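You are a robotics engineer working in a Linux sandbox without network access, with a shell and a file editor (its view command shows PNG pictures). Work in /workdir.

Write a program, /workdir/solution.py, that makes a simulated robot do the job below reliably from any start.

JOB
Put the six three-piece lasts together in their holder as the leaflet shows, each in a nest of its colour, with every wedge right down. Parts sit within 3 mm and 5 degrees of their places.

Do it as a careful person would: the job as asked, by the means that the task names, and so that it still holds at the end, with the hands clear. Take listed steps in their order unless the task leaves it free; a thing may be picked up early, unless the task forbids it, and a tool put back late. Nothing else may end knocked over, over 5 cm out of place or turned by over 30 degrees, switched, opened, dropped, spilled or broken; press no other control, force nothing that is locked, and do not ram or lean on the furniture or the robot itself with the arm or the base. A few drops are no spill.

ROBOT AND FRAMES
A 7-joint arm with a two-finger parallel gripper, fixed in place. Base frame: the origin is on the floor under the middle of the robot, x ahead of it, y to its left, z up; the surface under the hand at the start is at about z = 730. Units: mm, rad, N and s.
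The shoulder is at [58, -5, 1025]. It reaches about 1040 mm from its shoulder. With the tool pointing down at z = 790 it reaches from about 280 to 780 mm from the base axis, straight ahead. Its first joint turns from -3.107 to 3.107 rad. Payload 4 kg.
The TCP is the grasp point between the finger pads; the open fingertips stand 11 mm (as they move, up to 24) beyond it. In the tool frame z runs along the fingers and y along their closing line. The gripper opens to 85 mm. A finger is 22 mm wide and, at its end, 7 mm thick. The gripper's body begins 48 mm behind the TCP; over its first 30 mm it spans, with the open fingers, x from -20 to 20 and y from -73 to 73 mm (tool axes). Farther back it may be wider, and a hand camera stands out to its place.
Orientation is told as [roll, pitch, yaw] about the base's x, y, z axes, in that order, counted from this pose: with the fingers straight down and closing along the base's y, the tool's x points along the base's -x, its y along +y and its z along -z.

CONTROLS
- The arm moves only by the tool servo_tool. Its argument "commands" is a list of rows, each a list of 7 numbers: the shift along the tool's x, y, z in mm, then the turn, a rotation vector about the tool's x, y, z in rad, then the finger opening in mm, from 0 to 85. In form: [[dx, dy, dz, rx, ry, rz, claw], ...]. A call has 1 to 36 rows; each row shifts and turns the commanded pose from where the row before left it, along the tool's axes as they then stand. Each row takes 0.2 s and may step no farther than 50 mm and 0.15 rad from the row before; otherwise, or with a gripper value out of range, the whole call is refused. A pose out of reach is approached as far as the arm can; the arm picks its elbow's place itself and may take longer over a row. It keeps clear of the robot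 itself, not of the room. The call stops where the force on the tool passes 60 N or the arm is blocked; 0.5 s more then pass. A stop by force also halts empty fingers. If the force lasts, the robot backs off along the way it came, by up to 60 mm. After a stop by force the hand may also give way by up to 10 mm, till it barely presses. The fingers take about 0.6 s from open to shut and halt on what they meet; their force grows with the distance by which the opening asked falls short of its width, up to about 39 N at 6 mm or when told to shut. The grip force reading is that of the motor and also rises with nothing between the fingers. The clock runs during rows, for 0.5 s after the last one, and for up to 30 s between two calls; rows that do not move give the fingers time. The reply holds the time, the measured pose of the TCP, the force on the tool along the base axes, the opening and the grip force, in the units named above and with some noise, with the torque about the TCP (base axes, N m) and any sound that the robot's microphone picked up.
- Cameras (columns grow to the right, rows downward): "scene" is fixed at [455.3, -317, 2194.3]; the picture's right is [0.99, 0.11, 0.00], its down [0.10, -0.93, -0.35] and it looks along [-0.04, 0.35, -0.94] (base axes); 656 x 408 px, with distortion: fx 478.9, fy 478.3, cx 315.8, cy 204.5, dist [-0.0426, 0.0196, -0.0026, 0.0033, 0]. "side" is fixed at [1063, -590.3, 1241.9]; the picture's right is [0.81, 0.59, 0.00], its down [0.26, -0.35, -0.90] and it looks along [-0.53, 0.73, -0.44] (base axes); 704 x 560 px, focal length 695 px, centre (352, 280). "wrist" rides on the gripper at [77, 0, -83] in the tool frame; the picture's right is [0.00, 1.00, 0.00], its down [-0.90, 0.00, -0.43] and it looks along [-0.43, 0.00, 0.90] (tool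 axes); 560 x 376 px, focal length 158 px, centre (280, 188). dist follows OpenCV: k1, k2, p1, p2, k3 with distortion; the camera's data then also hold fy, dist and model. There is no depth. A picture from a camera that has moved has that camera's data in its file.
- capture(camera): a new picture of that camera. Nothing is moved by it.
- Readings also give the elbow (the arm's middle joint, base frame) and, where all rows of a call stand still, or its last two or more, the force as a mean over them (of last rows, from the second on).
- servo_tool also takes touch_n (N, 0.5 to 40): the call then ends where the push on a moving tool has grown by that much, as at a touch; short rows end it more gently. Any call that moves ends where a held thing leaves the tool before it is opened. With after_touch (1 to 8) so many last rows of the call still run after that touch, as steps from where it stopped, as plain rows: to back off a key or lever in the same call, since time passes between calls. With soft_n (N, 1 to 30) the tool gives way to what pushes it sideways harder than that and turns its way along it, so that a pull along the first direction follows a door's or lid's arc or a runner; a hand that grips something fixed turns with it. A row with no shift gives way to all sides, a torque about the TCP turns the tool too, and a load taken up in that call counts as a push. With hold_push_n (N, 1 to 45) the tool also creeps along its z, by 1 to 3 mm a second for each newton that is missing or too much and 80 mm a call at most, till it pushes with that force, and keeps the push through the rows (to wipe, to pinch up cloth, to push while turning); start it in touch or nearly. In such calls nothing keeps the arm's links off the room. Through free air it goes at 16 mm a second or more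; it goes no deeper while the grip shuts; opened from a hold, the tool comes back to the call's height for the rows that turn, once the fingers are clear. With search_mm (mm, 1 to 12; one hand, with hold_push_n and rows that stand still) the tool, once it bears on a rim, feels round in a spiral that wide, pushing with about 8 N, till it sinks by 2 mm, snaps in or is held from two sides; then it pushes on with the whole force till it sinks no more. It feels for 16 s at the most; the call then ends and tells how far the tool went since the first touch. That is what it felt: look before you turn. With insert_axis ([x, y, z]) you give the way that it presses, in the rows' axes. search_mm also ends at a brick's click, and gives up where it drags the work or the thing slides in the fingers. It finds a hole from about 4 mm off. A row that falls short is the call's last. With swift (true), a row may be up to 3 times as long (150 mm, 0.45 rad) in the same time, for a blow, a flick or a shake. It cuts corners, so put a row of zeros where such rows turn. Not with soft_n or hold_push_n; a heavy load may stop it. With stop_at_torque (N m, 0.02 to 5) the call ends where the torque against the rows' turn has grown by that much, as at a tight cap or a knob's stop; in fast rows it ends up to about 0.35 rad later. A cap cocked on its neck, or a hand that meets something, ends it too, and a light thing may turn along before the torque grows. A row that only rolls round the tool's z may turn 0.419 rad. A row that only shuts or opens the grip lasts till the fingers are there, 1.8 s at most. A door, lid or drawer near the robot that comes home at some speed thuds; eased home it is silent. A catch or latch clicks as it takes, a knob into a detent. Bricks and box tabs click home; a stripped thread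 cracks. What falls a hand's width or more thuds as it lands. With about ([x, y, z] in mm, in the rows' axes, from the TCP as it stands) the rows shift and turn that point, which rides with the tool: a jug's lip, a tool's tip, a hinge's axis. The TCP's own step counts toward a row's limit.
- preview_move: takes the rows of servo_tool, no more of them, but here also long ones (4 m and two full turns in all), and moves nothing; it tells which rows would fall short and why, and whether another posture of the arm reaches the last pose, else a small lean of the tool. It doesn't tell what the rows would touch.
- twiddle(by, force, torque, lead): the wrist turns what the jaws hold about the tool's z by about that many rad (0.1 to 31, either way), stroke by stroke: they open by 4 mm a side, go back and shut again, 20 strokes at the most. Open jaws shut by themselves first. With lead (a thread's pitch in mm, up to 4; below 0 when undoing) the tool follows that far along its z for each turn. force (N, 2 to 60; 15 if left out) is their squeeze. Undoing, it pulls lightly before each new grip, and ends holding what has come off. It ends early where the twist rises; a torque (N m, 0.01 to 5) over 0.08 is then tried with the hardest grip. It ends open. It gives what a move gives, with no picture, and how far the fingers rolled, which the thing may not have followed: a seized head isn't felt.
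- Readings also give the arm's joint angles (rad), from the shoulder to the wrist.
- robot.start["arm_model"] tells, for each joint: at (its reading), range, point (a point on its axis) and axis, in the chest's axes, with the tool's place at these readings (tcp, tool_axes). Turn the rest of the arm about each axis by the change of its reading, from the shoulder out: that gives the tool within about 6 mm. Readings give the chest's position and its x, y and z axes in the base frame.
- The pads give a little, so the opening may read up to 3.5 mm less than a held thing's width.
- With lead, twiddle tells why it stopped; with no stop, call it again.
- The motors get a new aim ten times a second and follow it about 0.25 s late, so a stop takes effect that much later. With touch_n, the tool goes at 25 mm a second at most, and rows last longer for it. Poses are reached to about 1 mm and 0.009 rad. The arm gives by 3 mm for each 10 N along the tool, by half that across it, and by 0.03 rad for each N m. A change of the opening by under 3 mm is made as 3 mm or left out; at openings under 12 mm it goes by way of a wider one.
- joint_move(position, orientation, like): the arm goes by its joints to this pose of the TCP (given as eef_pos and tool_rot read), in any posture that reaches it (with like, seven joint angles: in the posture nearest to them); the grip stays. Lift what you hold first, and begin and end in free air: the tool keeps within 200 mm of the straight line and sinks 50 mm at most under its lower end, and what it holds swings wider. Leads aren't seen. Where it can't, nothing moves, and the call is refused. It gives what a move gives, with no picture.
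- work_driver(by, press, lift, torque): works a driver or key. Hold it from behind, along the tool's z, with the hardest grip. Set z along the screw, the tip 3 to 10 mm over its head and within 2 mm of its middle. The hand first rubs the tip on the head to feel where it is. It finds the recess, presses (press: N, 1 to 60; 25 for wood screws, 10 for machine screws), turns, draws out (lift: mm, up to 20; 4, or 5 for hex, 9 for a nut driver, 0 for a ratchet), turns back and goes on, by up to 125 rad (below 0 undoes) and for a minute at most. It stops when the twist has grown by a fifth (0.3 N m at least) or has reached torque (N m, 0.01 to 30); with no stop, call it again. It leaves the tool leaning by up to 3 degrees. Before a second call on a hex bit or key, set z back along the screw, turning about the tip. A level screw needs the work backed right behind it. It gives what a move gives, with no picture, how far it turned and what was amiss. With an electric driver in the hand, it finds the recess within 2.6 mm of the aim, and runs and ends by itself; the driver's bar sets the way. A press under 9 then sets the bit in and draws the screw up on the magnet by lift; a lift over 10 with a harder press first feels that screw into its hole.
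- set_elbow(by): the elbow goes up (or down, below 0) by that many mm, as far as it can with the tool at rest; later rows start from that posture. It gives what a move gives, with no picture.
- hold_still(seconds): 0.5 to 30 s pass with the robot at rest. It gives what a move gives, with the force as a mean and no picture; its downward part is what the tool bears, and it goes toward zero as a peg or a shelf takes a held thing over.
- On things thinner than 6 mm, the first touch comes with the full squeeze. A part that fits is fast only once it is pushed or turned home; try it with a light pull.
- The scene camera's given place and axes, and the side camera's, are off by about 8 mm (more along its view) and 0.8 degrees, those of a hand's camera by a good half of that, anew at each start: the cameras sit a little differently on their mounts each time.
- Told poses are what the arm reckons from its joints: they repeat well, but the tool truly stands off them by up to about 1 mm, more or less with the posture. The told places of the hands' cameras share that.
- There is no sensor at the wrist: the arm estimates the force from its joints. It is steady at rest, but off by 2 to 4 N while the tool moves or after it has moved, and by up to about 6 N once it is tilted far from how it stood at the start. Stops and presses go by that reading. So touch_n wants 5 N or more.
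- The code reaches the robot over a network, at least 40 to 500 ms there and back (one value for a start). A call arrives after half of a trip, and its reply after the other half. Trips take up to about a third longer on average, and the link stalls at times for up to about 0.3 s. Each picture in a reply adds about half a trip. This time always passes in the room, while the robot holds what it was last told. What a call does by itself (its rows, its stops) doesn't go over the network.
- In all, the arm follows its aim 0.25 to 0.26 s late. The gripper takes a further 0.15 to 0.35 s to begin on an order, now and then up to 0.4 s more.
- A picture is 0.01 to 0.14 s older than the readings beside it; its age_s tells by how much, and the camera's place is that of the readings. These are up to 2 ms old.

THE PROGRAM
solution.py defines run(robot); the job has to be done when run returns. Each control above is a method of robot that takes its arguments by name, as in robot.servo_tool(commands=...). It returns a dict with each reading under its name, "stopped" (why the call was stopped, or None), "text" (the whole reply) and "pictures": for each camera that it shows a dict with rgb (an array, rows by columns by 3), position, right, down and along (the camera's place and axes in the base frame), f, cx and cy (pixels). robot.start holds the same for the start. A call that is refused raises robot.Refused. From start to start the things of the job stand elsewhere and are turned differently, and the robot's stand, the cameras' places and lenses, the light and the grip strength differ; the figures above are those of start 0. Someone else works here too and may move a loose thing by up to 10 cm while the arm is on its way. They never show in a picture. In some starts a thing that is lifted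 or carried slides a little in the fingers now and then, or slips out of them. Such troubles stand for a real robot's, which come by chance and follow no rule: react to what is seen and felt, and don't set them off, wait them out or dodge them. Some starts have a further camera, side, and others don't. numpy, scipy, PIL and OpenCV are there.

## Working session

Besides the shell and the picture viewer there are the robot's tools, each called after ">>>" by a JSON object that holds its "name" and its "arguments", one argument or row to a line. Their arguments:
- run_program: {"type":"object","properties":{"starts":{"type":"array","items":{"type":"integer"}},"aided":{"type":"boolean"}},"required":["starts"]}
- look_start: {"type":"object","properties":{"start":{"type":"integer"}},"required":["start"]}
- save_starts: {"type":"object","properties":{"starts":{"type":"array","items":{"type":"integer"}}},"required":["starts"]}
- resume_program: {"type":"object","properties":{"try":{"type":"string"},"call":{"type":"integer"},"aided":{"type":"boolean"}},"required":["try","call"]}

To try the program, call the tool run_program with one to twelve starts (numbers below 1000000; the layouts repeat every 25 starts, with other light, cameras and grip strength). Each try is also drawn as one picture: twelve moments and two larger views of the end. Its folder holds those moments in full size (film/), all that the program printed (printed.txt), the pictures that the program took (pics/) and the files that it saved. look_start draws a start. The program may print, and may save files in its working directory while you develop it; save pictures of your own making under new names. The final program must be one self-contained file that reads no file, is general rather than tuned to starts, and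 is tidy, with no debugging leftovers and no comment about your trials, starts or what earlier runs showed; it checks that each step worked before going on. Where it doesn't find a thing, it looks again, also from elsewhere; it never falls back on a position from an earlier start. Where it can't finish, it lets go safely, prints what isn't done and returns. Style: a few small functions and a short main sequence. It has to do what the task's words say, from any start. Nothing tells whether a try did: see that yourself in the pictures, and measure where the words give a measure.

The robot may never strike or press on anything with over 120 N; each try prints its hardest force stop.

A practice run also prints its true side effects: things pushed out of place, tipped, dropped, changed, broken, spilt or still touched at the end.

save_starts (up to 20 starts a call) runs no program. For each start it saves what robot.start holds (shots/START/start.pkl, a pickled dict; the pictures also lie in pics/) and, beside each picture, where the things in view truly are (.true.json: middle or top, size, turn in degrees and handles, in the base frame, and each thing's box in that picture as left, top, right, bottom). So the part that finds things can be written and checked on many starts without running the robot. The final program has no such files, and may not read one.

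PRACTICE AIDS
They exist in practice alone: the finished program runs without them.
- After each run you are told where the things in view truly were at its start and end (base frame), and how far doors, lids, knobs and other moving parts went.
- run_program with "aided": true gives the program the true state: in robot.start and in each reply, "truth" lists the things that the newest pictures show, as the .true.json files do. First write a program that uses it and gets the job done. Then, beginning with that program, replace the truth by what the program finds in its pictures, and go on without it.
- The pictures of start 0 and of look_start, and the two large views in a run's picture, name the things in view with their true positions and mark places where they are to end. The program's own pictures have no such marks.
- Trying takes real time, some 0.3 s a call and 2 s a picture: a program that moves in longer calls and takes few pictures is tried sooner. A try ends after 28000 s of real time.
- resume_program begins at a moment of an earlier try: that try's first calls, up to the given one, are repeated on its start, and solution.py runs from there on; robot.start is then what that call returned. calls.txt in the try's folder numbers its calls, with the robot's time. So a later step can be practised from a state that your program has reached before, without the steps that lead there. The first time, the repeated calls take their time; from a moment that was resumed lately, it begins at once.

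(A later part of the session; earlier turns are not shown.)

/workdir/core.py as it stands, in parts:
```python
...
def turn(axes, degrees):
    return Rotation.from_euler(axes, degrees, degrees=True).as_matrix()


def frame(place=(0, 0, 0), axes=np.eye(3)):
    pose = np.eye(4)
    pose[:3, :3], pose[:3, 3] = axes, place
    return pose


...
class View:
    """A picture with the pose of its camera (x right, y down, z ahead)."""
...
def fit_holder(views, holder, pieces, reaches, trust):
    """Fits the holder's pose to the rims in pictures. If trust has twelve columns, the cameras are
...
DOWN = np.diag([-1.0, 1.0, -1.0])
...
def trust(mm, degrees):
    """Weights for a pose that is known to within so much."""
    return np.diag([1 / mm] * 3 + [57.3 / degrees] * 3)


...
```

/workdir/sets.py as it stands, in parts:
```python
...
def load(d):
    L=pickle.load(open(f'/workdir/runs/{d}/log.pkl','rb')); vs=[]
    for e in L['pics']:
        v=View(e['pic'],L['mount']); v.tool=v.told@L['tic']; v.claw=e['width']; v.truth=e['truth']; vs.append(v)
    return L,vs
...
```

```bash
cd /workdir && cat src/40_arm.py src/50_grasp.py
```

```text
# ---------------------------------------------------------------- the arm

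DOWN = np.diag([-1.0, 1.0, -1.0])
SHOULDER, UPPER_ARM, FOREARM, HAND = np.array([60.0, 0.0, 1025.0]), 421.0, 314.0, 310.0
STRETCH, OPEN = 722.0, 85.0
CLEAR_Z = HOLDER_Z + 88  # nothing on the bench stands higher


def fingertip(claw):
    """How far the fingertips stand beyond the TCP."""
    return 11 + 53 * (np.sqrt(1 - ((claw / 2 - 4.9) / 57.15) ** 2) - 0.753)


def hand_boxes(claw):
    """Low and high corners in the tool's frame: pads, fingers, knuckles, linkage, palm, body and cameras."""
    tip, half = fingertip(claw), claw / 2
    finger = np.array([[(-11, half, tip - 25), (11, half + 8, tip)], [(-11, half, tip - 40), (11, half + 14, tip - 25)],
                       [(-20, half, -70), (20, half + 30, tip - 40)]])
    other = np.sort(finger * [1, -1, 1], 1)
    return np.r_[finger, other, [[(-20, -half, -70), (20, half, -48)], [(-20, -74, -100), (20, 74, min(-48, tip - 68))],
                                 [(-55, -38, -125), (98, 38, -85)], [(-40, -46, -172), (78, 46, -125)],
                                 [(-46, -46, -350), (46, 46, -172)]]]


@lru_cache
def hand_corners(claw):
    return np.vstack([corners(*box) for box in hand_boxes(claw)])


def wrist(tool):
    return tool[..., :3, 3] - HAND * tool[..., :3, 2] - SHOULDER


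def posture(tool):
    """The joint angles at which the arm holds the tool so, with its elbow up."""
    x, y, z = wrist(tool)
    q1 = np.arctan2(y, x)
    q4 = np.arccos(np.clip((x * x + y * y + z * z - UPPER_ARM ** 2 - FOREARM ** 2) / (2 * UPPER_ARM * FOREARM), -1, 1))
    q2 = np.arctan2(np.hypot(x, y), z) - np.arctan2(FOREARM * np.sin(q4), UPPER_ARM + FOREARM * np.cos(q4))
    rest = Rotation.from_euler("ZY", [q1, q2 + q4]).as_matrix().T @ tool[:3, :3]
    q5, q6 = -np.arctan2(rest[1, 2], rest[0, 2]), np.arccos(np.clip(rest[2, 2], -1, 1))
    return np.array([q1, q2, 0, q4, q5, q6, np.arctan2(rest[2, 1], rest[2, 0])])


def reachable(tool):
    if not 290 < norm(wrist(tool)) < STRETCH or norm(wrist(tool)[:2]) < 190:
        return False
    q = posture(tool)
    return abs(q[4]) < 1.9 and 0.2 < q[5] < 1.95 and abs(q[6]) < 2.95


def within_reach(tool):
    """The tool, moved toward or away from the arm's axis if its wrist would be too far or too near."""
    out, height = wrist(tool) * [1, 1, 0], wrist(tool)[2]
    near, far = (np.sqrt(max(r * r - height * height, 190 ** 2)) for r in (290, STRETCH + 3))
    return frame(unit(out) * np.clip(norm(out), near, far) - out) @ tool


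def glide(start, goal, count, extra_turn=0.0):
    """Poses on the straight way to a goal; the tool leans and rolls about its axis evenly."""
    swing = np.cross(start[:3, 2], goal[:3, 2])
    swing = unit(swing) * np.arctan2(norm(swing), start[:3, 2] @ goal[:3, 2])
    left = (Rotation.from_rotvec(swing).as_matrix() @ start[:3, :3]).T @ goal[:3, :3]
    roll = bearing(left[:, 0]) + extra_turn
    return [frame(start[:3, 3] + share * (goal[:3, 3] - start[:3, 3]),
                  Rotation.from_rotvec(share * swing).as_matrix() @ start[:3, :3] @ turn("z", share * roll))
            for share in np.arange(1, count + 1) / count]


def viewpoint(target, distance, roll=0.0, side=0.0):
    """A tool pose in reach from which the hand camera sees the target well clear of the fingers."""
    for lean in (0, -10, 10, -20, 20, 30, -30, 40, 50, 60, 70):
        axes = turn("ZYX", [bearing(target - SHOULDER), -lean, side]) @ turn("z", 180 + roll) @ DOWN
        tool = frame(target - axes @ [70, 0, distance - 83], axes)
        tool = raised(tool, max(0, CLEAR_Z - lowest(tool, OPEN)))
        if reachable(tool):
            return tool
    return None


def lowest(tool, claw, load=np.zeros((0, 3))):
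    return carry(tool, np.r_[hand_corners(round(claw)), load])[:, 2].min()


class Arm:
    """Moves the robot, and keeps track of the pose that it was last told to take."""

    def __init__(self, robot):
        self.robot, self.claw, self.mount = robot, OPEN, np.eye(4)
        self.read(robot.start)
        self.aim = self.tool
        self.tool_in_camera = inv(View(robot.start["pictures"]["wrist"]).told) @ self.tool

    def read(self, reply):
        self.tool = frame(reply["eef_pos"], Rotation.from_euler("xyz", reply["tool_rot"]).as_matrix() @ DOWN)
        self.joints, self.width = np.array(reply["joint angles"]), reply["gripper_width"]
        self.force, self.stopped = np.array(reply["force"]), reply["stopped"]

    def look(self):
        view = View(self.robot.capture(camera="wrist")["pictures"]["wrist"], self.mount)
        view.tool, view.claw = view.told @ self.tool_in_camera, self.width
        return view

    def follow(self, poses, **options):
        """Runs through the poses, a row each; tells whether it came to the end without a stop."""
        for first in range(0, len(poses), 36):
            rows = []
            for pose in poses[first:first + 36]:
                step = inv(self.aim) @ pose
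                rows.append([*step[:3, 3], *Rotation.from_matrix(step[:3, :3]).as_rotvec(), self.claw])
                self.aim = pose
            self.read(self.robot.servo_tool(commands=np.array(rows).tolist(), **options))
            astray = norm(self.tool[:3, 3] - self.aim[:3, 3]) > 4 or degrees_between(self.tool, self.aim) > 2
            self.aim = self.tool if self.stopped or astray else glide(self.aim, self.tool, 4)[0]
            if self.stopped or astray:
                return False
        return True

    def line(self, start, goal, step=40.0, extra_turn=0.0):
        count = max(norm(goal[:3, 3] - start[:3, 3]) / step, degrees_between(start, goal) / 7,
                    (abs(extra_turn) - degrees_between(start, goal)) / 6.5, 1)
        return glide(start, goal, int(np.ceil(count)), extra_turn)

    def move(self, goal, step=40.0, **options):
        return self.follow(self.line(self.aim, goal, step), **options)

    def grip(self, claw):
        self.claw = float(np.clip(claw, 0, OPEN))
        self.follow([self.aim])

    def whole_turns(self, goal):
        """The full turn to add to the shortest roll, where that would run into the last joint's end."""
        rolls = np.unwrap([self.joints[6]] + [posture(pose)[6] for pose in glide(self.aim, goal, 24)])
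        return -360.0 * round((posture(goal)[6] - rolls[-1]) / (2 * np.pi))

    def travel(self, goal, load=np.zeros((0, 3))):
        """Goes up, over everything on the bench, and down to the goal."""
        def clear(pose):
            return raised(pose, max(0, CLEAR_Z - lowest(pose, self.width, load)))

        top, above = clear(self.aim), clear(goal)
        way = [within_reach(clear(pose)) for pose in self.line(top, above, 36, self.whole_turns(goal))]
        if top[2, 3] > self.aim[2, 3] + 1:
            way = self.line(self.aim, top) + [top] + way
        if above[2, 3] > goal[2, 3] + 1:
            way += [above] + self.line(above, goal, 25)
        return self.follow(way + [goal])



# ---------------------------------------------------------------- planning grasps

@dataclass
class Grasp:
    tool: np.ndarray  # in the piece's frame
    width: float
    opening: float
    cost: float


def pad_contacts(skin, x, tip, shrink=0.0):
    """For pads centred on x with their ends at tip: where they meet the skin from either side."""
    covered = (np.abs(skin[:, 0] - x[:, None]) < 11 - shrink) & (np.abs(skin[:, 2] - tip[:, None] + 18) < 18 - shrink)
    for side in (1, -1):
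        heights = np.where(covered, side * skin[:, 1], -99)
        top = heights.max(1)
        patch = np.exp((heights - top[:, None]) * 2)
        yield top, patch @ skin[:, ::2] / patch.sum(1, keepdims=True)


def grasps_along(shape, axes, centre, by_knob):
    """The sound grasps near a point of the piece with the tool's axes given, the best first."""
    skin, weight = (shape.skin - centre) @ axes, (shape.middle - centre) @ axes
    x, tip = np.array(list(product([0] if by_knob else range(-12, 13, 4), np.arange(2, 22, 1 if by_knob else 2)))).T
    (right, on_right), (left, on_left) = pad_contacts(skin, x, tip)
    width, contact = right + left, (on_right + on_left) / 2
    slope = (width - sum(top for top, _ in pad_contacts(skin, x, tip, 3))) / 6
    skew = norm(on_right - on_left, axis=1) / np.maximum(width, 1)
    off_pad = norm((contact - np.c_[x, tip - 12]) * [1, 0.5], axis=1)
    cost = 30 * slope + 30 * np.maximum(skew - 0.1, 0) + 0.25 * off_pad
    cost += 0 if by_knob else 0.15 * norm(contact - weight[::2], axis=1)
    for k in np.argsort(cost):
        middle = (right[k] - left[k]) / 2
        opening = 34.0 if by_knob else min(2 * np.abs(skin[:, 1] - middle).max() + 14, OPEN)
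        place = np.array([x[k], middle, tip[k] - fingertip(np.clip(width[k], 0, OPEN))])
        if cost[k] < 16 and 12 < width[k] < (17 if by_knob else opening - 7):
            if not touches(skin - place, width[k] + 1, 0)[2:].any():
                yield Grasp(frame(centre + axes @ place, axes), width[k], opening, cost[k])


def touches(points, claw, margin):
    """Which of the hand's boxes hold any of the points (tool's frame)."""
    boxes = hand_boxes(claw)
    return ((points > boxes[:, :1] - margin) & (points < boxes[:, 1:] + margin)).all(2).any(1)


@lru_cache
def grasps_of(shape, azimuth, pitch, by_knob):
    """Grasps that close at an azimuth from the piece's x, with the tool leaning by a pitch from its top."""
    axes = turn("ZY", [azimuth - 90, pitch]) @ DOWN
    centre = UP * (shape.points[:, 2].max() - 5) if by_knob else shape.middle
    return list(grasps_along(shape, axes, centre, by_knob))


def backed_off(tool, height):
    """The tool, drawn upward along its pads."""
    return frame(unit(UP - tool[:3, 1] * tool[2, 1]) * height) @ tool


def lean_of(tool):
    return np.degrees(np.arccos(np.clip(-tool[2, 2], -1, 1)))


def awkwardness(tool):
    q = np.abs(posture(tool))
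    return lean_of(tool) / 10 + 2 * q[4] + 3 * max(q[6] - 2.2, 0) + 20 * abs(tool[2, 1])


class Planner:
    """Finds grasps by which a piece can be taken from among the others and set down where it is wanted."""

    def __init__(self, holder, piece, others):
        self.holder, self.piece, self.shape = holder, piece, piece.shape
        self.points = np.vstack([carry(other.pose, np.r_[other.shape.skin[::3], other.shape.outer]) for other in others]
                                + [np.zeros((1, 3))])
        self.others = cKDTree(self.points)

    def above_floor(self, tool, grasp):
        hand = carry(inv(self.holder) @ tool, np.r_[hand_corners(round(grasp.width)), hand_corners(round(grasp.opening))])
        floor = floor_z(hand, 6)
        before_leaflet = hand[:, 1] < 150 + 0.45 * np.maximum(hand[:, 2] - 26, 0)
        return (before_leaflet & (hand[:, 2] > np.where(floor == 0, 7, floor + 3))).all()

    def can_use(self, pose, grasp):
        tool = pose @ grasp.tool
        if not (self.above_floor(tool, grasp) and reachable(tool)):
            return False
        if norm(wrist(raised(tool, CLEAR_Z - carry(pose, self.shape.outer)[:, 2].min()))) > STRETCH + 3:
            return False
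        near = self.points[self.others.query_ball_point(tool[:3, 3], 330)]
        return not any(touches(carry(inv(backed_off(tool, height)), near), grasp.opening, 2.5).any() for height in (0, 20, 45))

    def options(self, poses, azimuths, pitches, by_knob=False):
        """The grasps that work with the piece at each of the poses, the best first."""
        ways = []
        for azimuth, pitch in product(azimuths, pitches):
            tools = [pose @ frame(self.shape.middle, turn("ZY", [azimuth - 90, pitch]) @ DOWN) for pose in poses]
            if all(lean_of(tool) < 76 and abs(tool[2, 1]) < 0.4 and norm(wrist(tool)) < STRETCH + 40 for tool in tools):
                grasps = (grasp for grasp in grasps_of(self.shape, azimuth, pitch, by_knob)
                          if all(self.above_floor(pose @ grasp.tool, grasp) for pose in poses))
                for grasp in islice(grasps, 0, 9, 4):
                    if all(self.can_use(pose, grasp) for pose in poses):
                        askew = abs((azimuth + 45) % 90 - 45) / 15
                        ways.append((grasp.cost + askew + sum(awkwardness(pose @ grasp.tool) for pose in poses), grasp))
                        break
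        return sorted(ways, key=lambda way: way[0])

    def into_nest(self, pose, nest):
        """Grasps for setting the piece into its nest: across its width, with the camera over the toe."""
        wedge = self.shape.kind == "wedge"
        azimuths = range(-30, 31, 15) if wedge else [0]
        return self.options([pose, nest_pose(self.holder, nest)], azimuths, range(-20, 41, 5), wedge)

    def free_spots(self):
        """Places on level ground with the most room around them, near the arm."""
        local = np.array(list(product(range(-480, 481, 20), range(-220, 61, 20), [0])), float)
        local[:, 2] = floor_z(local)
        spots = carry(self.holder, local[(floor_z(local, 50) == floor_z(local, -50)) & (local[:, 2] < -10)])
        room = self.others.query(spots + UP * 25)[0]
        merit = np.minimum(room, 95) - np.maximum(np.abs(norm(spots[:, :2], axis=1) - 570) - 80, 0) / 3
        chosen = []
        for k in np.argsort(-merit):
            if room[k] > 52 and len(chosen) < 5 and all(norm(spots[k] - other) > 60 for other in chosen):
                chosen.append(spots[k])
        return chosen

    def via_free_spot(self, nest):
        """A grasp and a pose, standing on a free spot, from which the piece can go on to its nest."""
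        pose, by_knob = self.piece.pose, self.shape.kind == "wedge" and self.piece.pose[2, 2] > 0.8
        takes = self.options([pose], range(0, 360, 10), range(-70, 71, 5) if pose[2, 2] > 0.9 else range(-180, 180, 10), by_knob)
        ways = []
        for spot, swing in product(self.free_spots(), range(-150, 151, 30)):
            axes = turn("z", bearing(spot) - 90 + swing)
            stand = frame(spot - axes @ (self.shape.middle * [1, 1, 0]), axes)
            ways += [(cost + abs(swing) / 50 + awkwardness(stand @ grasp.tool), grasp, stand)
                     for cost, grasp in takes[:80] if lean_of(stand @ grasp.tool) < 76]
        usable = (way[1:] for way in sorted(ways, key=lambda way: way[0]) if self.can_use(way[2], way[1]))
        return next((way for way in islice(usable, 25) if nest is None or self.into_nest(way[1], nest)), None)
```

```bash
cd /workdir && cat src/60_bench.py src/70_hands.py; cat solution.py; cat dev2.py; cat sets.py; cat build.py
```

```text
# ---------------------------------------------------------------- keeping track of the bench

def trust(mm, degrees):
    """Weights for a pose that is known to within so much."""
    return np.diag([1 / mm] * 3 + [57.3 / degrees] * 3)


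class Bench:
    """What is known of the holder and the pieces, and the looks that keep it up to date."""

    def __init__(self, arm):
        self.arm, self.holder, self.pieces = arm, None, []

    def look_at(self, spots, distance=190, roll=0, side=0):
        views = []
        for tool in (viewpoint(spot, distance, roll, side) for spot in spots):
            if tool is not None:
                self.arm.travel(tool)
                views.append(self.arm.look())
        return views

    def find_holder(self):
        """Finds the holder, and learns from its rims how the hand camera truly sits."""
        for azimuth in (None, 0, 45, -45):
            views = [self.arm.look()] if azimuth is None else self.look_at([turn("z", azimuth) @ [600, 0, HOLDER_Z]], 400)
            score, holder = spot_holder(views[0])
            if score < 0.04:
                continue
            views = self.look_at([holder[:3, 3]], 280)
            holder = spot_holder(views[0])[1]
            for along, roll, side in ((-120, 90, 0), (-120, 0, 30), (0, 0, 30), (0, 0, -30), (120, 0, -30), (120, -90, 0)):
                views += self.look_at([carry(holder, np.array([along, -10.0, 0]))], 190, roll, side)
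            weights = np.diag([0, 0, 8, 4e3, 4e3, 0, 1, 1, 0.6, 400, 400, 400])
            holder, mount, match = fit_holder(views, holder, [], (18, 18, 14, 14, 10, 10, 7, 7, 5, 3, 2, 1.5, 1.5), weights)
            if match > 0.55:
                self.holder, self.arm.mount = holder, mount
                return
        raise Trouble("the holder was not found")

    def others(self, piece):
        return [other for other in self.pieces if other is not piece]

    def anchor(self, view):
        """Moves a view's camera and tool to where the rims show them to be."""
        seen = fit_holder([view], self.holder, self.pieces, (3, 2, 1.5, 1.5), trust(0.7, 0.2))[0]
        view.camera, view.tool = (self.holder @ inv(seen) @ pose for pose in (view.camera, view.tool))
        return view

    def take_stock(self, views):
        """Follows the known pieces in fresh pictures, drops those that are gone, and adds new ones."""
        views = [self.anchor(view) for view in views]
        for piece in list(self.pieces):
            showing = good_views(views, piece.middle)
            if len(showing) >= 3:
                seen = refine(piece, showing, self.others(piece), (5, 4, 3, 2, 1.5, 1.5), trust(3, 3))
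                piece.pose, piece.match = seen.pose, seen.match
                if seen.match < 0.45:
                    self.pieces.remove(piece)
        self.pieces += find_pieces(views, self.holder, self.pieces)

    def inspect(self, spot):
        """Takes stock of what stands round a spot."""
        axes = turn("z", bearing(spot))
        offsets = np.array([(60, 80, 0), (-30, 90, 0), (-30, -90, 0), (60, -80, 0)])
        self.take_stock(self.look_at(np.r_[spot[:2], HOLDER_Z] + offsets @ axes.T))

    def survey(self, shift=0):
        """Takes stock of the whole bench, with a closer look at whatever is in doubt."""
        along = np.linspace(540, -540, 9) + shift
        spots = [(u, v, 0) for k, v in enumerate((50, -90, -230)) for u in along[::(-1) ** k]]
        self.take_stock(self.look_at(carry(self.holder, np.array(spots))))
        for piece in [piece for piece in self.pieces if piece.match < 0.56]:
            if piece in self.pieces:
                self.pieces.remove(piece)
                self.inspect(piece.middle)

    def stranger(self, view, spot):
        """Whether the picture shows paint near a spot that no known piece or rim accounts for."""
        known = view.hand | view.cover([piece.outer for piece in self.pieces], 5)
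        near = view.cover([np.r_[spot[:2], HOLDER_Z] + turn("z", np.arange(0, 360, 30)[:, None])[:, :, 0] * 100])
        on_bench = view.cover([carry(self.holder, corners((-570, -280, -24), (570, 130, -24)))])
        paint = (view.paint.max(2) > 0.6) & near & on_bench & ~known
        size = int(12 * view.f / (view.camera[2, 3] - HOLDER_Z))
        return cv2.erode(paint.astype("u1"), np.ones((size, size), "u1"), borderValue=0).sum() > 20

    def misfit(self, piece, nest):
        """How far a piece is from its place in a nest, as a share of the 3 mm and 5 degrees allowed."""
        place = nest_pose(self.holder, nest)
        angle = degrees_between(piece.pose, place)
        if piece.shape.kind == "wedge":
            angle = min(angle, degrees_between(piece.pose @ ABOUT_FACE, place))
        return max(norm(piece.middle - carry(place, piece.shape.middle)) / 3, angle / 5)

    def occupant(self, kind, nest, slack):
        fitting = (piece for piece in self.pieces if piece.shape is shape_for(kind, nest))
        return next((piece for piece in fitting if self.misfit(piece, nest) < slack), None)


# ---------------------------------------------------------------- moving a piece

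class Move:
    """Takes one piece by a grasp and sets it down at a target, checking each step."""

    def __init__(self, bench, piece, grasp, target):
        self.bench, self.arm, self.piece, self.grasp, self.target = bench, bench.arm, piece, grasp, target
        self.held = None  # the piece's pose in the tool's frame

    def take(self):
        arm, piece, grasp = self.arm, self.piece, self.grasp
        tool, arm.claw = piece.pose @ grasp.tool, grasp.opening
        rise = piece.outer[:, 2].max() + 22 - lowest(tool, grasp.opening)
        if not arm.travel(backed_off(tool, rise)):
            raise Trouble("the way to it was blocked")
        view = arm.look()
        seen = refine(piece, [view], self.bench.others(piece), (5, 4, 3, 2, 1.5, 1.5), trust(0.8, 0.5))
        NOTE("pre", seen.match, seen.middle - piece.middle, degrees_between(seen.pose, piece.pose), self.bench.stranger(view, piece.middle))
        if seen.match < 0.4 or norm(seen.middle - piece.middle) > 4 or self.bench.stranger(view, piece.middle):
            raise Trouble("things have moved")
        tool = seen.pose @ grasp.tool
        arm.move(backed_off(tool, rise - 8))
        if not arm.move(tool, 10, touch_n=12):
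            arm.move(backed_off(arm.tool, rise))
            raise Trouble("the fingers met something")
        arm.grip(0)
        self.held = inv(arm.tool) @ seen.pose
        self.held[1, 3] = inv(grasp.tool)[1, 3]
        NOTE("grip", arm.width, grasp.width, arm.force)
        if not -8 < arm.width - grasp.width < 4:
            self.let_go()
            raise Trouble("the grip missed")
        arm.move(raised(arm.aim, 35), 12)
        self.check_hold(arm.look())

    def check_hold(self, view):
        """Finds how the piece now sits in the fingers."""
        if self.arm.width < 0.6 * self.grasp.width:
            raise Trouble("it slipped out")
        guess = Piece(self.piece.shape, view.tool @ self.held)
        seen = refine(guess, [view], self.bench.others(self.piece), (6, 6, 4, 4, 3, 2, 1.5, 1.5), trust(1.5, 2))
        d = inv(guess.pose) @ seen.pose
        NOTE("hold", seen.match, (seen.middle - guess.middle) @ view.tool[:3, :3], Rotation.from_matrix(inv(view.tool)[:3, :3] @ seen.pose[:3, :3] @ self.held[:3, :3].T).as_rotvec(degrees=True), self.arm.width)
        self.held, self.piece.pose = inv(view.tool) @ seen.pose, seen.pose

    def tool_for(self, pose):
        return pose @ inv(self.held)

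    def bring(self, height):
        """Carries the piece to a height over its target, and takes a look there."""
        if not self.arm.travel(self.tool_for(raised(self.target, height)), carry(self.held, self.piece.shape.outer)):
            raise Trouble("the way was blocked")
        view = self.arm.look()
        self.piece.pose = view.tool @ self.held
        told = view.tool
        self.check_hold(self.bench.anchor(view))
        NOTE("anchor", (told @ inv(view.tool) @ self.target)[:3, 3] - self.target[:3, 3], degrees_between(told, view.tool))
        return view, told @ inv(view.tool)

    def set_down(self):
        view, correction = self.bring(22)
        target = correction @ self.target
        self.arm.move(self.tool_for(raised(target, 7)), 8)
        self.arm.move(self.tool_for(raised(target, -3)), 1.2, touch_n=6)
        NOTE("down", (inv(target) @ self.arm.tool @ self.held)[:3, 3], degrees_between(target, self.arm.tool @ self.held), self.arm.stopped, self.arm.force)
        self.piece.pose = self.target
        self.let_go()

    def slide_in(self, toe, heel):
        view, correction = self.bring(HEIGHT * SIZES[self.piece.shape.colour] + 14)
        ends = [refine(end, [view], self.bench.others(end), (2, 1.5, 1.5), trust(0.3, 0.2)) for end in (toe, heel)]
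        NOTE("ends", [(e.match, e.middle - o.middle) for e, o in zip(ends, (toe, heel))])
        target = correction @ glide(ends[0].pose, ends[1].pose, 2)[0]
        top = HEIGHT * SIZES[self.piece.shape.colour]
        self.arm.move(self.tool_for(raised(target, top + 4)), 6)
        for height, step, push in ((top - 14, 1.5, 6), (4, 4, 10), (-3, 1.2, 10)):
            through = self.arm.move(self.tool_for(raised(target, height)), step, touch_n=push)
            NOTE("in", (inv(target) @ self.arm.tool @ self.held)[:3, 3], degrees_between(target, self.arm.tool @ self.held), self.arm.stopped, self.arm.force)
            if not through:
                break
        self.piece.pose = self.target
        self.let_go()

    def let_go(self):
        self.arm.grip(min(self.arm.width + 14, max(self.grasp.opening, self.arm.width + 8)))
        self.arm.move(backed_off(self.arm.aim, 55), 15)
import sys; sys.path.insert(0,'/workdir')
from sets import *
def run(robot):
    robot=Rec(robot); arm=Arm(robot); bench=Bench(arm)
    L=pickle.load(open('/workdir/runs/008_start10/log.pkl','rb')); bench.holder=raised(L['holder'],1); arm.mount=L['mount']
    try:
        for nest,kind,spot in ((4,'toe',(620,-35,769)),(2,'heel',(221,387,767))):
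            bench.inspect(np.array(spot,float)); p=min(bench.pieces,key=lambda p:norm(p.middle-spot))
            w=Planner(bench.holder,p,bench.others(p)).into_nest(p.pose,nest); T=nest_pose(bench.holder,nest)
            m=Move(bench,p,w[0][1],T); m.take()
            def see(tag):
                v=arm.look(); d=inv(arm.tool)@v.tool; told=v.tool; bench.anchor(v)
                q=refine(Piece(p.shape,v.tool@m.held if tag!='up' else T),[v],bench.others(p),(4,3,2,1.5,1.5),trust(1.5,2))
                NOTE(tag,'seen',(q.middle-carry(T,q.shape.middle))@T[:3,:3],'told',(carry(arm.tool@m.held,q.shape.middle)-carry(T,q.shape.middle))@T[:3,:3],'tool diff',d[:3,3],'anchor',(v.tool[:3,3]-told[:3,3])@T[:3,:3],'aim err',(inv(arm.aim)@arm.tool)[:3,3],q.match,arm.width,arm.force)
            view,c=m.bring(22); see('hover'); t=c@T
            arm.move(m.tool_for(raised(t,7)),8); see('7')
            arm.move(m.tool_for(raised(t,2)),1.2); see('2')
            arm.move(m.tool_for(raised(t,-3)),1.2,touch_n=6); see('down')
            arm.grip(arm.width+14); see('open')
            arm.move(backed_off(arm.aim,55),15); p.pose=T; see('up')
    finally:
        pickle.dump(dict(pics=robot.pics,holder=bench.holder,mount=arm.mount,tic=arm.tool_in_camera),open('log.pkl','wb'))
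from core import *
import pickle,time
class Rec:
    """wraps the robot, keeps the latest truth and logs calls"""
    def __init__(s,robot): s.r=robot; s.start=robot.start; s.Refused=robot.Refused; s.truth=robot.start.get('truth'); s.last=robot.start; s.pics=[]
    def __getattr__(s,n):
        def f(**k):
            x=getattr(s.r,n)(**k)
            if 'truth' in x: s.truth=x['truth']
            if n=='capture': s.pics.append(dict(pic=x['pictures'][k['camera']],cam=k['camera'],truth=s.truth,width=s.last['gripper_width'],last={k:v for k,v in s.last.items() if k not in('pictures','truth')}))
            elif 'eef_pos' in x: s.last=x
            return x
        return f
np.set_printoptions(precision=2,suppress=True,linewidth=170)
from dev2 import *
import glob
def load(d):
    L=pickle.load(open(f'/workdir/runs/{d}/log.pkl','rb')); vs=[]
    for e in L['pics']:
        v=View(e['pic'],L['mount']); v.tool=v.told@L['tic']; v.claw=e['width']; v.truth=e['truth']; vs.append(v)
    return L,vs
def show(ims,cols,out='/workdir/v/a.png',scale=1):
    ims=[np.clip(i,0,255).astype('u1') for i in ims]
    if scale!=1: ims=[cv2.resize(i,None,fx=scale,fy=scale,interpolation=cv2.INTER_AREA if scale<1 else cv2.INTER_CUBIC) for i in ims]
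    while len(ims)%cols: ims.append(ims[0]*0)
    cv2.imwrite(out,np.vstack([np.hstack(ims[i:i+cols]) for i in range(0,len(ims),cols)])[...,::-1])
def truth_parts(truth):
    out=[]
    for t in truth:
        nm=t['name'].replace('last ',''); h=t['size'][2]-(14 if nm=='wedge' else 0); col=0 if h<53.5 else 1 if h<57 else 2
        sh=shape_of(nm,col); c=(sh.points.min(0)+sh.points.max(0))/2; R=turn('z',t['yaw'])
        out.append((sh,frame(np.array(t['centre'])-R@c,R),t))
    return out
def silhouette(v,sh,pose):
    m=np.zeros(v.rgb.shape[:2],'u1'); loc=carry(inv(v.camera)@pose,sh.points)
    if loc[:,2].min()<20: return m
    px=np.round(v.pixels(loc)*16).astype('i4')
    for f in sh.faces[sh.faces.max(1)<sh.painted]: cv2.fillConvexPoly(m,px[f],1,shift=4)
    return m
def overlay(v,pieces,holder=None,n=420,span=None,at=None):
    pts=[]
    for p in pieces:
        l,nr,o,w=p.shape.contour(inv(v.camera)@p.pose,v.f*2); pts+=[(u,(255,0,0) if k else (255,255,0)) for u,k in zip(v.pixels(l),o)]
    uv=np.array([u for u,c in pts]); c=(uv.min(0)+uv.max(0))/2 if at is None else np.array(at); s=n/(span or np.ptp(uv,axis=0).max()+24)
    if holder is not None:
        for k in range(6): pts+=[(u,(255,0,255)) for u in v.pixels(rim_contour(v,holder,k)[0])]
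    im=cv2.warpAffine(255*(v.rgb/255)**.75,np.array([[s,0,n/2-s*c[0]],[0,s,n/2-s*c[1]]]),(n,n),flags=cv2.INTER_CUBIC)
    for u,col in pts: cv2.circle(im,tuple(np.round((u-c)*s+n/2).astype(int).tolist()),1,col,-1)
    return im
import glob,sys
t=''.join(open(f).read() for f in sorted(glob.glob('/workdir/src/*.py'))).rstrip()+'\n'
open('/workdir/core.py','w').write(t)
if 'sol' in sys.argv: open('/workdir/solution.py','w').write(t)
```

View /workdir/start0/pics/000_side.png

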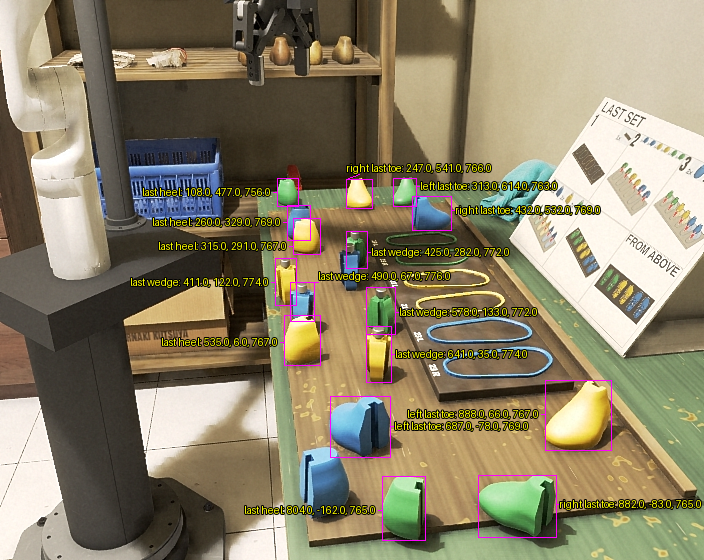

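```bash
cd /workdir && ls runs runs/009_start10 && cat > /tmp/a.py <<'E'
import sys; sys.path.insert(0,'/workdir')
from sets import *
for d in ('009_start10','008_start10'):
    L=pickle.load(open(f'/workdir/runs/{d}/log.pkl','rb'))
    print(d, L['tic'][:3,3])
    for e in L['pics'][:12]:
        if 'last' not in e: continue
        r=e['last']; tool=frame(r["eef_pos"], Rotation.from_euler("xyz", r["tool_rot"]).as_matrix() @ DOWN)
        c=inv(tool)@View(e['pic']).told
        print(c[:3,3], c[:3,:3].ravel(), e['pic'].get('age_s'))
for s in range(0,25,3):
    r=pickle.load(open(f'/workdir/shots/{s}/start.pkl','rb'))
    tool=frame(r["eef_pos"], Rotation.from_euler("xyz", r["tool_rot"]).as_matrix() @ DOWN)
    c=inv(tool)@View(r['pictures']['wrist']).told
    print(s,c[:3,3], Rotation.from_matrix(c[:3,:3]).as_rotvec(degrees=True), r['eef_pos'], r['tool_rot'])
E
python3 /tmp/a.py
```

```text
runs:
003_start0
004_start0
005_start0
006_start0
007_start0
007_start10
007_start16
007_start18
007_start23
007_start5
008_start10
009_start10

runs/009_start10:
calls.txt
film
film.png
log.pkl
pics
printed.txt
solution.py
009_start10 [  1.2   33.17 107.6 ]
[ 77.48   0.75 -82.85] [-0.   -0.9  -0.43  1.   -0.    0.   -0.   -0.43  0.9 ] 0.023
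[ 77.5    1.17 -82.85] [-0.   -0.9  -0.43  1.   -0.   -0.   -0.   -0.43  0.9 ] 0.018
[ 77.99   0.47 -82.68] [-0.   -0.9  -0.43  1.   -0.   -0.    0.   -0.43  0.9 ] 0.021
[ 77.53   0.58 -82.95] [-0.   -0.9  -0.43  1.   -0.   -0.    0.   -0.43  0.9 ] 0.046
[ 76.82  -0.98 -83.01] [ 0.   -0.9  -0.43  1.    0.    0.   -0.   -0.43  0.9 ] 0.02
[ 76.8   -1.2  -82.94] [ 0.   -0.9  -0.43  1.   -0.    0.   -0.   -0.43  0.9 ] 0.042
[ 76.71   1.17 -82.73] [-0.   -0.9  -0.43  1.   -0.    0.   -0.   -0.43  0.9 ] 0.021
[ 76.65   1.24 -82.63] [-0.   -0.9  -0.43  1.   -0.    0.   -0.   -0.43  0.9 ] 0.044
[ 76.42   1.19 -83.28] [-0.   -0.9  -0.43  1.   -0.   -0.   -0.   -0.43  0.9 ] 0.026
[ 76.81   1.18 -82.73] [ 0.   -0.9  -0.43  1.    0.   -0.    0.   -0.43  0.9 ] 0.018
[ 76.71   0.91 -82.84] [ 0.   -0.9  -0.43  1.    0.    0.    0.   -0.43  0.9 ] 0.034
[ 76.57   1.05 -82.84] [ 0.   -0.9  -0.43  1.   -0.    0.   -0.   -0.43  0.9 ] 0.026
008_start10 [  1.2   33.17 107.6 ]
0 [ 78.02   0.89 -82.98] [-19.88 -20.12  88.41] [400.7, 138.9, 1079.6] [0.002, -0.001, -0.001]
3 [ 75.63  -0.35 -82.75] [-19.85 -20.02  88.31] [448.5, 33.3, 1060.2] [0.0, -0.002, -0.002]
6 [ 75.9   0.9 -83. ] [-19.92 -19.87  88.36] [533.5, -26.4, 1028.7] [0.0, 0.0, 0.0]
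9 [ 76.57  -0.83 -83.05] [-20.12 -19.86  88.32] [189.0, 411.8, 1031.9] [0.002, 0.002, 0.0]
12 [ 75.96  -1.03 -82.65] [-20.02 -20.04  88.43] [459.3, -2.2, 1030.6] [0.0, 0.002, -0.003]
15 [ 77.6    1.29 -82.5 ] [-20.   -20.01  88.48] [447.8, -105.6, 1074.4] [-0.002, 0.0, 0.002]
18 [ 75.5   0.9 -82.6] [-20.07 -19.99  88.38] [325.9, 274.7, 1061.9] [0.0, 0.0, 0.0]
21 [ 77.15   1.81 -83.23] [-19.95 -19.98  88.44] [429.7, 136.7, 1028.0] [0.002, -0.003, -0.002]
24 [ 76.5   1.  -83.1] [-19.95 -19.96  88.37] [95.5, 407.2, 1010.5] [0.0, 0.0, 0.0]
```

```bash
cd /workdir && export OMP_NUM_THREADS=1 OPENBLAS_NUM_THREADS=1 && cat > /tmp/a.py <<'E'
import sys; sys.path.insert(0,'/workdir')
from sets import *
L,vs=load('009_start10')
holder=L['holder']
for e,v in zip(L['pics'],vs):
    r=e['last']; tool=frame(r["eef_pos"], Rotation.from_euler("xyz", r["tool_rot"]).as_matrix() @ DOWN)
    c=inv(tool)@v.told
    dw=tool[:3,:3]@(c[:3,3]-[77,0,-83])
    seen,_,m=fit_holder([v],holder,[],(3,2,1.5,1.5),trust(3,0.05))
    corr=(holder@inv(seen)@v.camera)[:3,3]-v.camera[:3,3]
    print('cam-eef (world)',dw,'anchor',corr,'%.2f'%m, np.array(r['eef_pos']), np.array(r['joint angles'])[0])
E
python3 /tmp/a.py; cat runs/009_start10/calls.txt | head -30; cat runs/009_start10/pics/00[0-2]*.json | head -60
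```

```text
cam-eef (world) [ 0.53 -0.71 -0.15] anchor [-0.12 -0.23 -0.56] 0.77 [614.2  36.2 862.5] 0.426
cam-eef (world) [ 0.63 -1.1  -0.15] anchor [-0.21  0.1  -0.47] 0.70 [524.6  49.3 862.9] 0.543
cam-eef (world) [ 0.86 -0.68 -0.32] anchor [-0. -0. -0.] 0.00 [ 516.8 -107.6  862.9] 0.26
cam-eef (world) [ 0.41 -0.67 -0.05] anchor [-0. -0. -0.] 0.00 [ 607.1 -104.9  862.1] 0.192
cam-eef (world) [ 0.56 -0.83  0.01] anchor [-0. -0. -0.] 0.00 [635.  -31.9 835.4] 0.48
cam-eef (world) [ 0.66 -1.02 -0.05] anchor [-0. -0. -0.] 0.00 [634.5 -31.9 806.9] 0.482
cam-eef (world) [ 0.61 -1.04 -0.26] anchor [-0.08 -0.3  -0.07] 0.56 [648.7 263.5 810.2] 0.635
cam-eef (world) [ 0.61 -1.14 -0.36] anchor [-0.12 -0.27  0.1 ] 0.55 [648.7 263.5 810.2] 0.635
cam-eef (world) [ 0.41 -1.26  0.29] anchor [ 0.16 -0.38  0.03] 0.56 [648.4 263.  794.2] 0.635
cam-eef (world) [ 0.68 -0.99 -0.26] anchor [-0.03 -0.4  -0.15] 0.59 [648.5 263.2 790.3] 0.635
cam-eef (world) [ 0.42 -0.86 -0.16] anchor [-0.06 -0.68 -0.12] 0.60 [647.9 264.  788.3] 0.635
cam-eef (world) [ 0.42 -1.06 -0.16] anchor [ 0.09 -0.5  -0.17] 0.60 [648.4 263.2 788.3] 0.634
cam-eef (world) [ 0.64 -0.74 -0.11] anchor [-0.06 -0.44 -0.47] 0.72 [648.8 261.9 843.7] 0.627
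cam-eef (world) [ 0.62 -1.   -0.2 ] anchor [ 0.61  0.91 -0.23] 0.79 [164.6 410.6 863.5] 1.653
cam-eef (world) [ 0.88 -0.64  0.07] anchor [0.3  1.03 0.15] 0.83 [116.7 336.2 862.9] 1.691
cam-eef (world) [ 0.36 -1.1  -0.1 ] anchor [-0.  0. -0.] 0.00 [244.5 259.2 862.8] 1.344
cam-eef (world) [ 0.65 -1.07 -0.1 ] anchor [-0.47  1.24  0.97] 0.74 [282.4 340.9 862.5] 1.337
cam-eef (world) [ 0.24 -0.57 -0.  ] anchor [-0.  0. -0.] 0.00 [221.4 375.2 836.2] 1.888
cam-eef (world) [ 0.73 -0.82 -0.27] anchor [-0.  0. -0.] 0.00 [221.3 375.4 807.6] 1.852
cam-eef (world) [ 0.48 -0.86 -0.17] anchor [-0.04 -0.15  0.05] 0.70 [498.2 348.8 809.6] 0.927
cam-eef (world) [ 0.48 -0.96 -0.17] anchor [-0.03 -0.16  0.05] 0.71 [498.2 348.8 809.6] 0.927
cam-eef (world) [ 0.58 -0.89  0.04] anchor [-0.22 -0.14  0.27] 0.68 [497.8 348.3 794.1] 0.923
cam-eef (world) [ 0.48 -1.09 -0.06] anchor [-0.17 -0.05  0.28] 0.67 [498.1 348.2 789.6] 0.922
cam-eef (world) [ 0.68 -0.79 -0.06] anchor [-0.35 -0.34 -0.03] 0.72 [498.2 348.5 788.3] 0.92
cam-eef (world) [ 0.58 -0.79 -0.06] anchor [-0.37 -0.33  0.05] 0.69 [498.3 348.5 788.3] 0.92
cam-eef (world) [ 0.69 -0.92 -0.25] anchor [-0.12 -0.06 -0.16] 0.66 [497.4 348.8 843. ] 0.937
1 6.1 s servo_tool
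2 6.2 s capture
3 7.6 s servo_tool
4 7.7 s capture
5 9.7 s servo_tool
6 9.8 s capture
7 11.3 s servo_tool
8 11.4 s capture
9 19.9 s servo_tool
10 19.9 s capture
11 20.8 s servo_tool
12 23.7 s servo_tool
13 25.4 s servo_tool
14 26.6 s servo_tool
15 26.7 s capture
16 34.6 s servo_tool
17 35.8 s servo_tool
18 35.9 s capture
19 36.1 s capture
20 37.2 s servo_tool
21 37.5 s capture
22 39.0 s servo_tool
23 39.1 s capture
24 41.3 s servo_tool
25 41.4 s capture
26 42.7 s servo_tool
27 42.8 s capture
28 44.2 s servo_tool
29 44.3 s capture
30 48.6 s servo_tool
{"position": [596.5, 319.1, 1960.9], "right": [-0.4959, 0.8684, 0.0], "down": [0.8493, 0.4851, -0.2082], "along": [-0.1808, -0.1033, -0.9781], "f": 432.0, "cx": 315.8, "cy": 204.5, "fy": 431.5, "dist": [-0.0426, 0.0196, -0.0026, 0.0033, 0], "model": "radial", "age_s": 0.034}{"position": [924.4, -694.4, 1153.4], "right": [0.9135, 0.4067, 0.0], "down": [0.1411, -0.317, -0.9379], "along": [-0.3815, 0.8568, -0.347], "f": 718.4, "cx": 352.0, "cy": 280.0, "age_s": 0.036}{"position": [103.0, 408.5, 1065.4], "right": [0.0031, 1.0, 0.0004], "down": [0.9029, -0.0028, 0.4298], "along": [0.4298, -0.001, -0.9029], "f": 157.9, "cx": 280.0, "cy": 188.0, "age_s": 0.022}
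```

```bash
cd /workdir && export OMP_NUM_THREADS=1 OPENBLAS_NUM_THREADS=1 && cat > /tmp/a.py <<'E'
import sys; sys.path.insert(0,'/workdir')
from sets import *
L,vs=load('009_start10')
C=[]
for s in range(25):
    r=pickle.load(open(f'/workdir/shots/{s}/start.pkl','rb'))
    tool=frame(r["eef_pos"], Rotation.from_euler("xyz", r["tool_rot"]).as_matrix() @ DOWN)
    C.append(inv(tool)@View(r['pictures']['wrist']).told)
C=np.array(C); print(C[:,:3,3].mean(0),C[:,:3,3].std(0)); R=Rotation.from_matrix(C[:,:3,:3]).mean(); print(R.as_euler('YZX',degrees=True), R.as_matrix().round(4).tolist())
print(sorted(r.keys()))
CAM=frame((77,0,-83),turn('YZ',[-25.4,90]))
print(CAM)
A=[];b=[]
for e,v in zip(L['pics'],vs):
    r=e['last']; tool=frame(r["eef_pos"], Rotation.from_euler("xyz", r["tool_rot"]).as_matrix() @ DOWN)
    t=v.told@inv(CAM)
    print(t[:3,3]-tool[:3,3], Rotation.from_matrix(t[:3,:3]@tool[:3,:3].T).as_rotvec(degrees=True))
E
python3 /tmp/a.py; cat t_plan.py t_find.py
```

```text
[ 76.89   0.33 -82.84] [1.   0.99 0.27]
[170.64  89.98 163.87] [[-0.0003, -0.9026, -0.4304], [1.0, -0.0003, -0.0001], [-0.0, -0.4304, 0.9026]]
['arm_model', 'chest axes', 'chest position', 'eef_pos', 'elbow', 'finger_force', 'force', 'gripper_width', 'joint angles', 'pictures', 'stopped', 'text', 'time', 'tool_rot', 'wrist_torque']
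[[  0.    -0.9   -0.43  77.  ]
 [  1.     0.     0.     0.  ]
 [  0.    -0.43   0.9  -83.  ]
 [  0.     0.     0.     1.  ]]
[ 0.39 -0.72 -0.02] [-0.03  0.1  -0.02]
[ 0.46 -1.06 -0.01] [-0.02  0.11 -0.05]
[ 0.68 -0.49 -0.12] [ 0.09  0.13 -0.05]
[ 0.36 -0.56  0.03] [ 0.04  0.05 -0.03]
[ 0.72 -0.71  0.19] [ 0.05 -0.12  0.03]
[ 0.79 -0.88  0.11] [ 0.08 -0.09  0.01]
[ 0.54 -1.12 -0.16] [-0.09  0.02 -0.04]
[ 0.51 -1.23 -0.23] [-0.1   0.04 -0.05]
[ 0.33 -1.17  0.29] [-0.01 -0.01 -0.1 ]
[ 0.56 -1.03 -0.15] [-0.03  0.09  0.01]
[ 0.45 -0.86 -0.18] [ 0.01 -0.01  0.01]
[ 0.42 -1.1  -0.13] [-0.03  0.01  0.  ]
[ 0.55 -0.84  0.01] [-0.07  0.06 -0.01]
[ 0.49 -1.   -0.17] [-0.01  0.04 -0.06]
[ 0.65 -0.66  0.12] [-0.03  0.06 -0.11]
[ 0.32 -1.12 -0.06] [-0.02  0.03  0.  ]
[ 0.61 -1.18  0.  ] [-0.09 -0.   -0.04]
[ 0.32 -0.48  0.08] [ 0.06  0.01 -0.07]
[ 0.7  -0.64 -0.1 ] [0.12 0.   0.02]
[ 0.3  -0.92  0.  ] [-0.09  0.09 -0.06]
[ 0.28 -1.03  0.02] [-0.09  0.11 -0.06]
[ 0.49 -0.97  0.15] [-0.08  0.03 -0.05]
[ 0.38 -1.11  0.02] [-0.06  0.02 -0.07]
[ 0.59 -0.77 -0.01] [-0.02  0.04 -0.04]
[ 0.49 -0.78 -0.  ] [-0.02  0.04 -0.04]
[ 0.56 -0.97 -0.13] [-0.03  0.1   0.01]
from sets import *
import sys
def pieces_of(d):
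    return [Piece(shape_of(n.split(' ',1)[1],COLOURS.index(n.split()[0])),T,.8) for n,T in pickle.load(open(f'runs/{d}/found.pkl','rb'))]
def desc(pose,g): t=pose@g.tool; return f'lean {lean_of(t):.0f} w{g.width:.0f} c{g.cost:.1f} q7 {posture(t)[6]:.1f} q6 {posture(t)[5]:.1f}'
for d in sys.argv[1:]:
    H=pickle.load(open(f'runs/{d}/log.pkl','rb'))['holder']; P=pieces_of(d); print(d)
    for kind in ('toe','heel','wedge'):
        for p in sorted([p for p in P if p.shape.kind==kind],key=lambda p:norm(p.middle[:2])):
            free=[n for n in (2*p.shape.colour,2*p.shape.colour+1) if not any(q.nest==n and q.shape.kind==kind for q in P)]
            if kind=='toe': free=[2*p.shape.colour+('right' in p.shape.name)]
            if not free: continue
            n=free[0]; t=time.time(); pl=Planner(H,p,[q for q in P if q is not p]); w=pl.into_nest(p.pose,n)
            if not w and kind=='wedge': p.pose=p.pose@frame(axes=turn('z',180)); w=pl.into_nest(p.pose,n)
            out=f'{p.shape.name:17s} r{norm(p.middle[:2]):.0f} '
            if w: out+='direct '+desc(p.pose,w[0][1])
            else:
                g,T=pl.via_free_spot(n); out+='NONE' if g is None else 'park '+desc(p.pose,g)+' -> '+desc(T,g)+f' {carry(inv(H),T[:3,3]).round()}'
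            print(out,f'{time.time()-t:.1f}s'); p.pose=nest_pose(H,n); p.nest=n
from sets import *
import core,sys
def err(p,truth):
    c=carry(p.pose,(p.shape.points.min(0)+p.shape.points.max(0))/2)
    sh,T,t=min(truth_parts(truth),key=lambda q:norm(c-q[2]['centre']))
    if norm(c-t['centre'])>25: return 'no truth'
    dy=(bearing(p.pose[:,0])-t['yaw']+180)%360-180
    if p.shape.kind=='wedge': dy=(dy+90)%180-90
    return ('' if sh is p.shape else 'WRONG ')+f"{c-t['centre']} yaw {dy:.1f} tilt {np.degrees(np.arccos(p.pose[2,2])):.1f}/{t['tilt']}"
if __name__=='__main__':
  np.set_printoptions(precision=1)
  for d in sys.argv[1:]:
    L,vs=load(d); t=time.time(); core.DEBUG.clear(); P=find_pieces(vs[7:],L['holder'],[]); print(d,len(P),len(core.DEBUG),time.time()-t)
    for p in P:
        tr=[x for x in core.DEBUG if p in x][0]; alt=max([q.match for q in tr if q.shape is not p.shape]+[0])
        print(f'{p.shape.name:17s} m {p.match:.2f} alt {alt:.2f} d {p.density:.2f} n{len(tr)} v{len(good_views(vs[7:],p.middle))}',err(p,vs[-1].truth))
    pickle.dump([(p.shape.name,p.pose) for p in P],open(f'runs/{d}/found.pkl','wb'))
```

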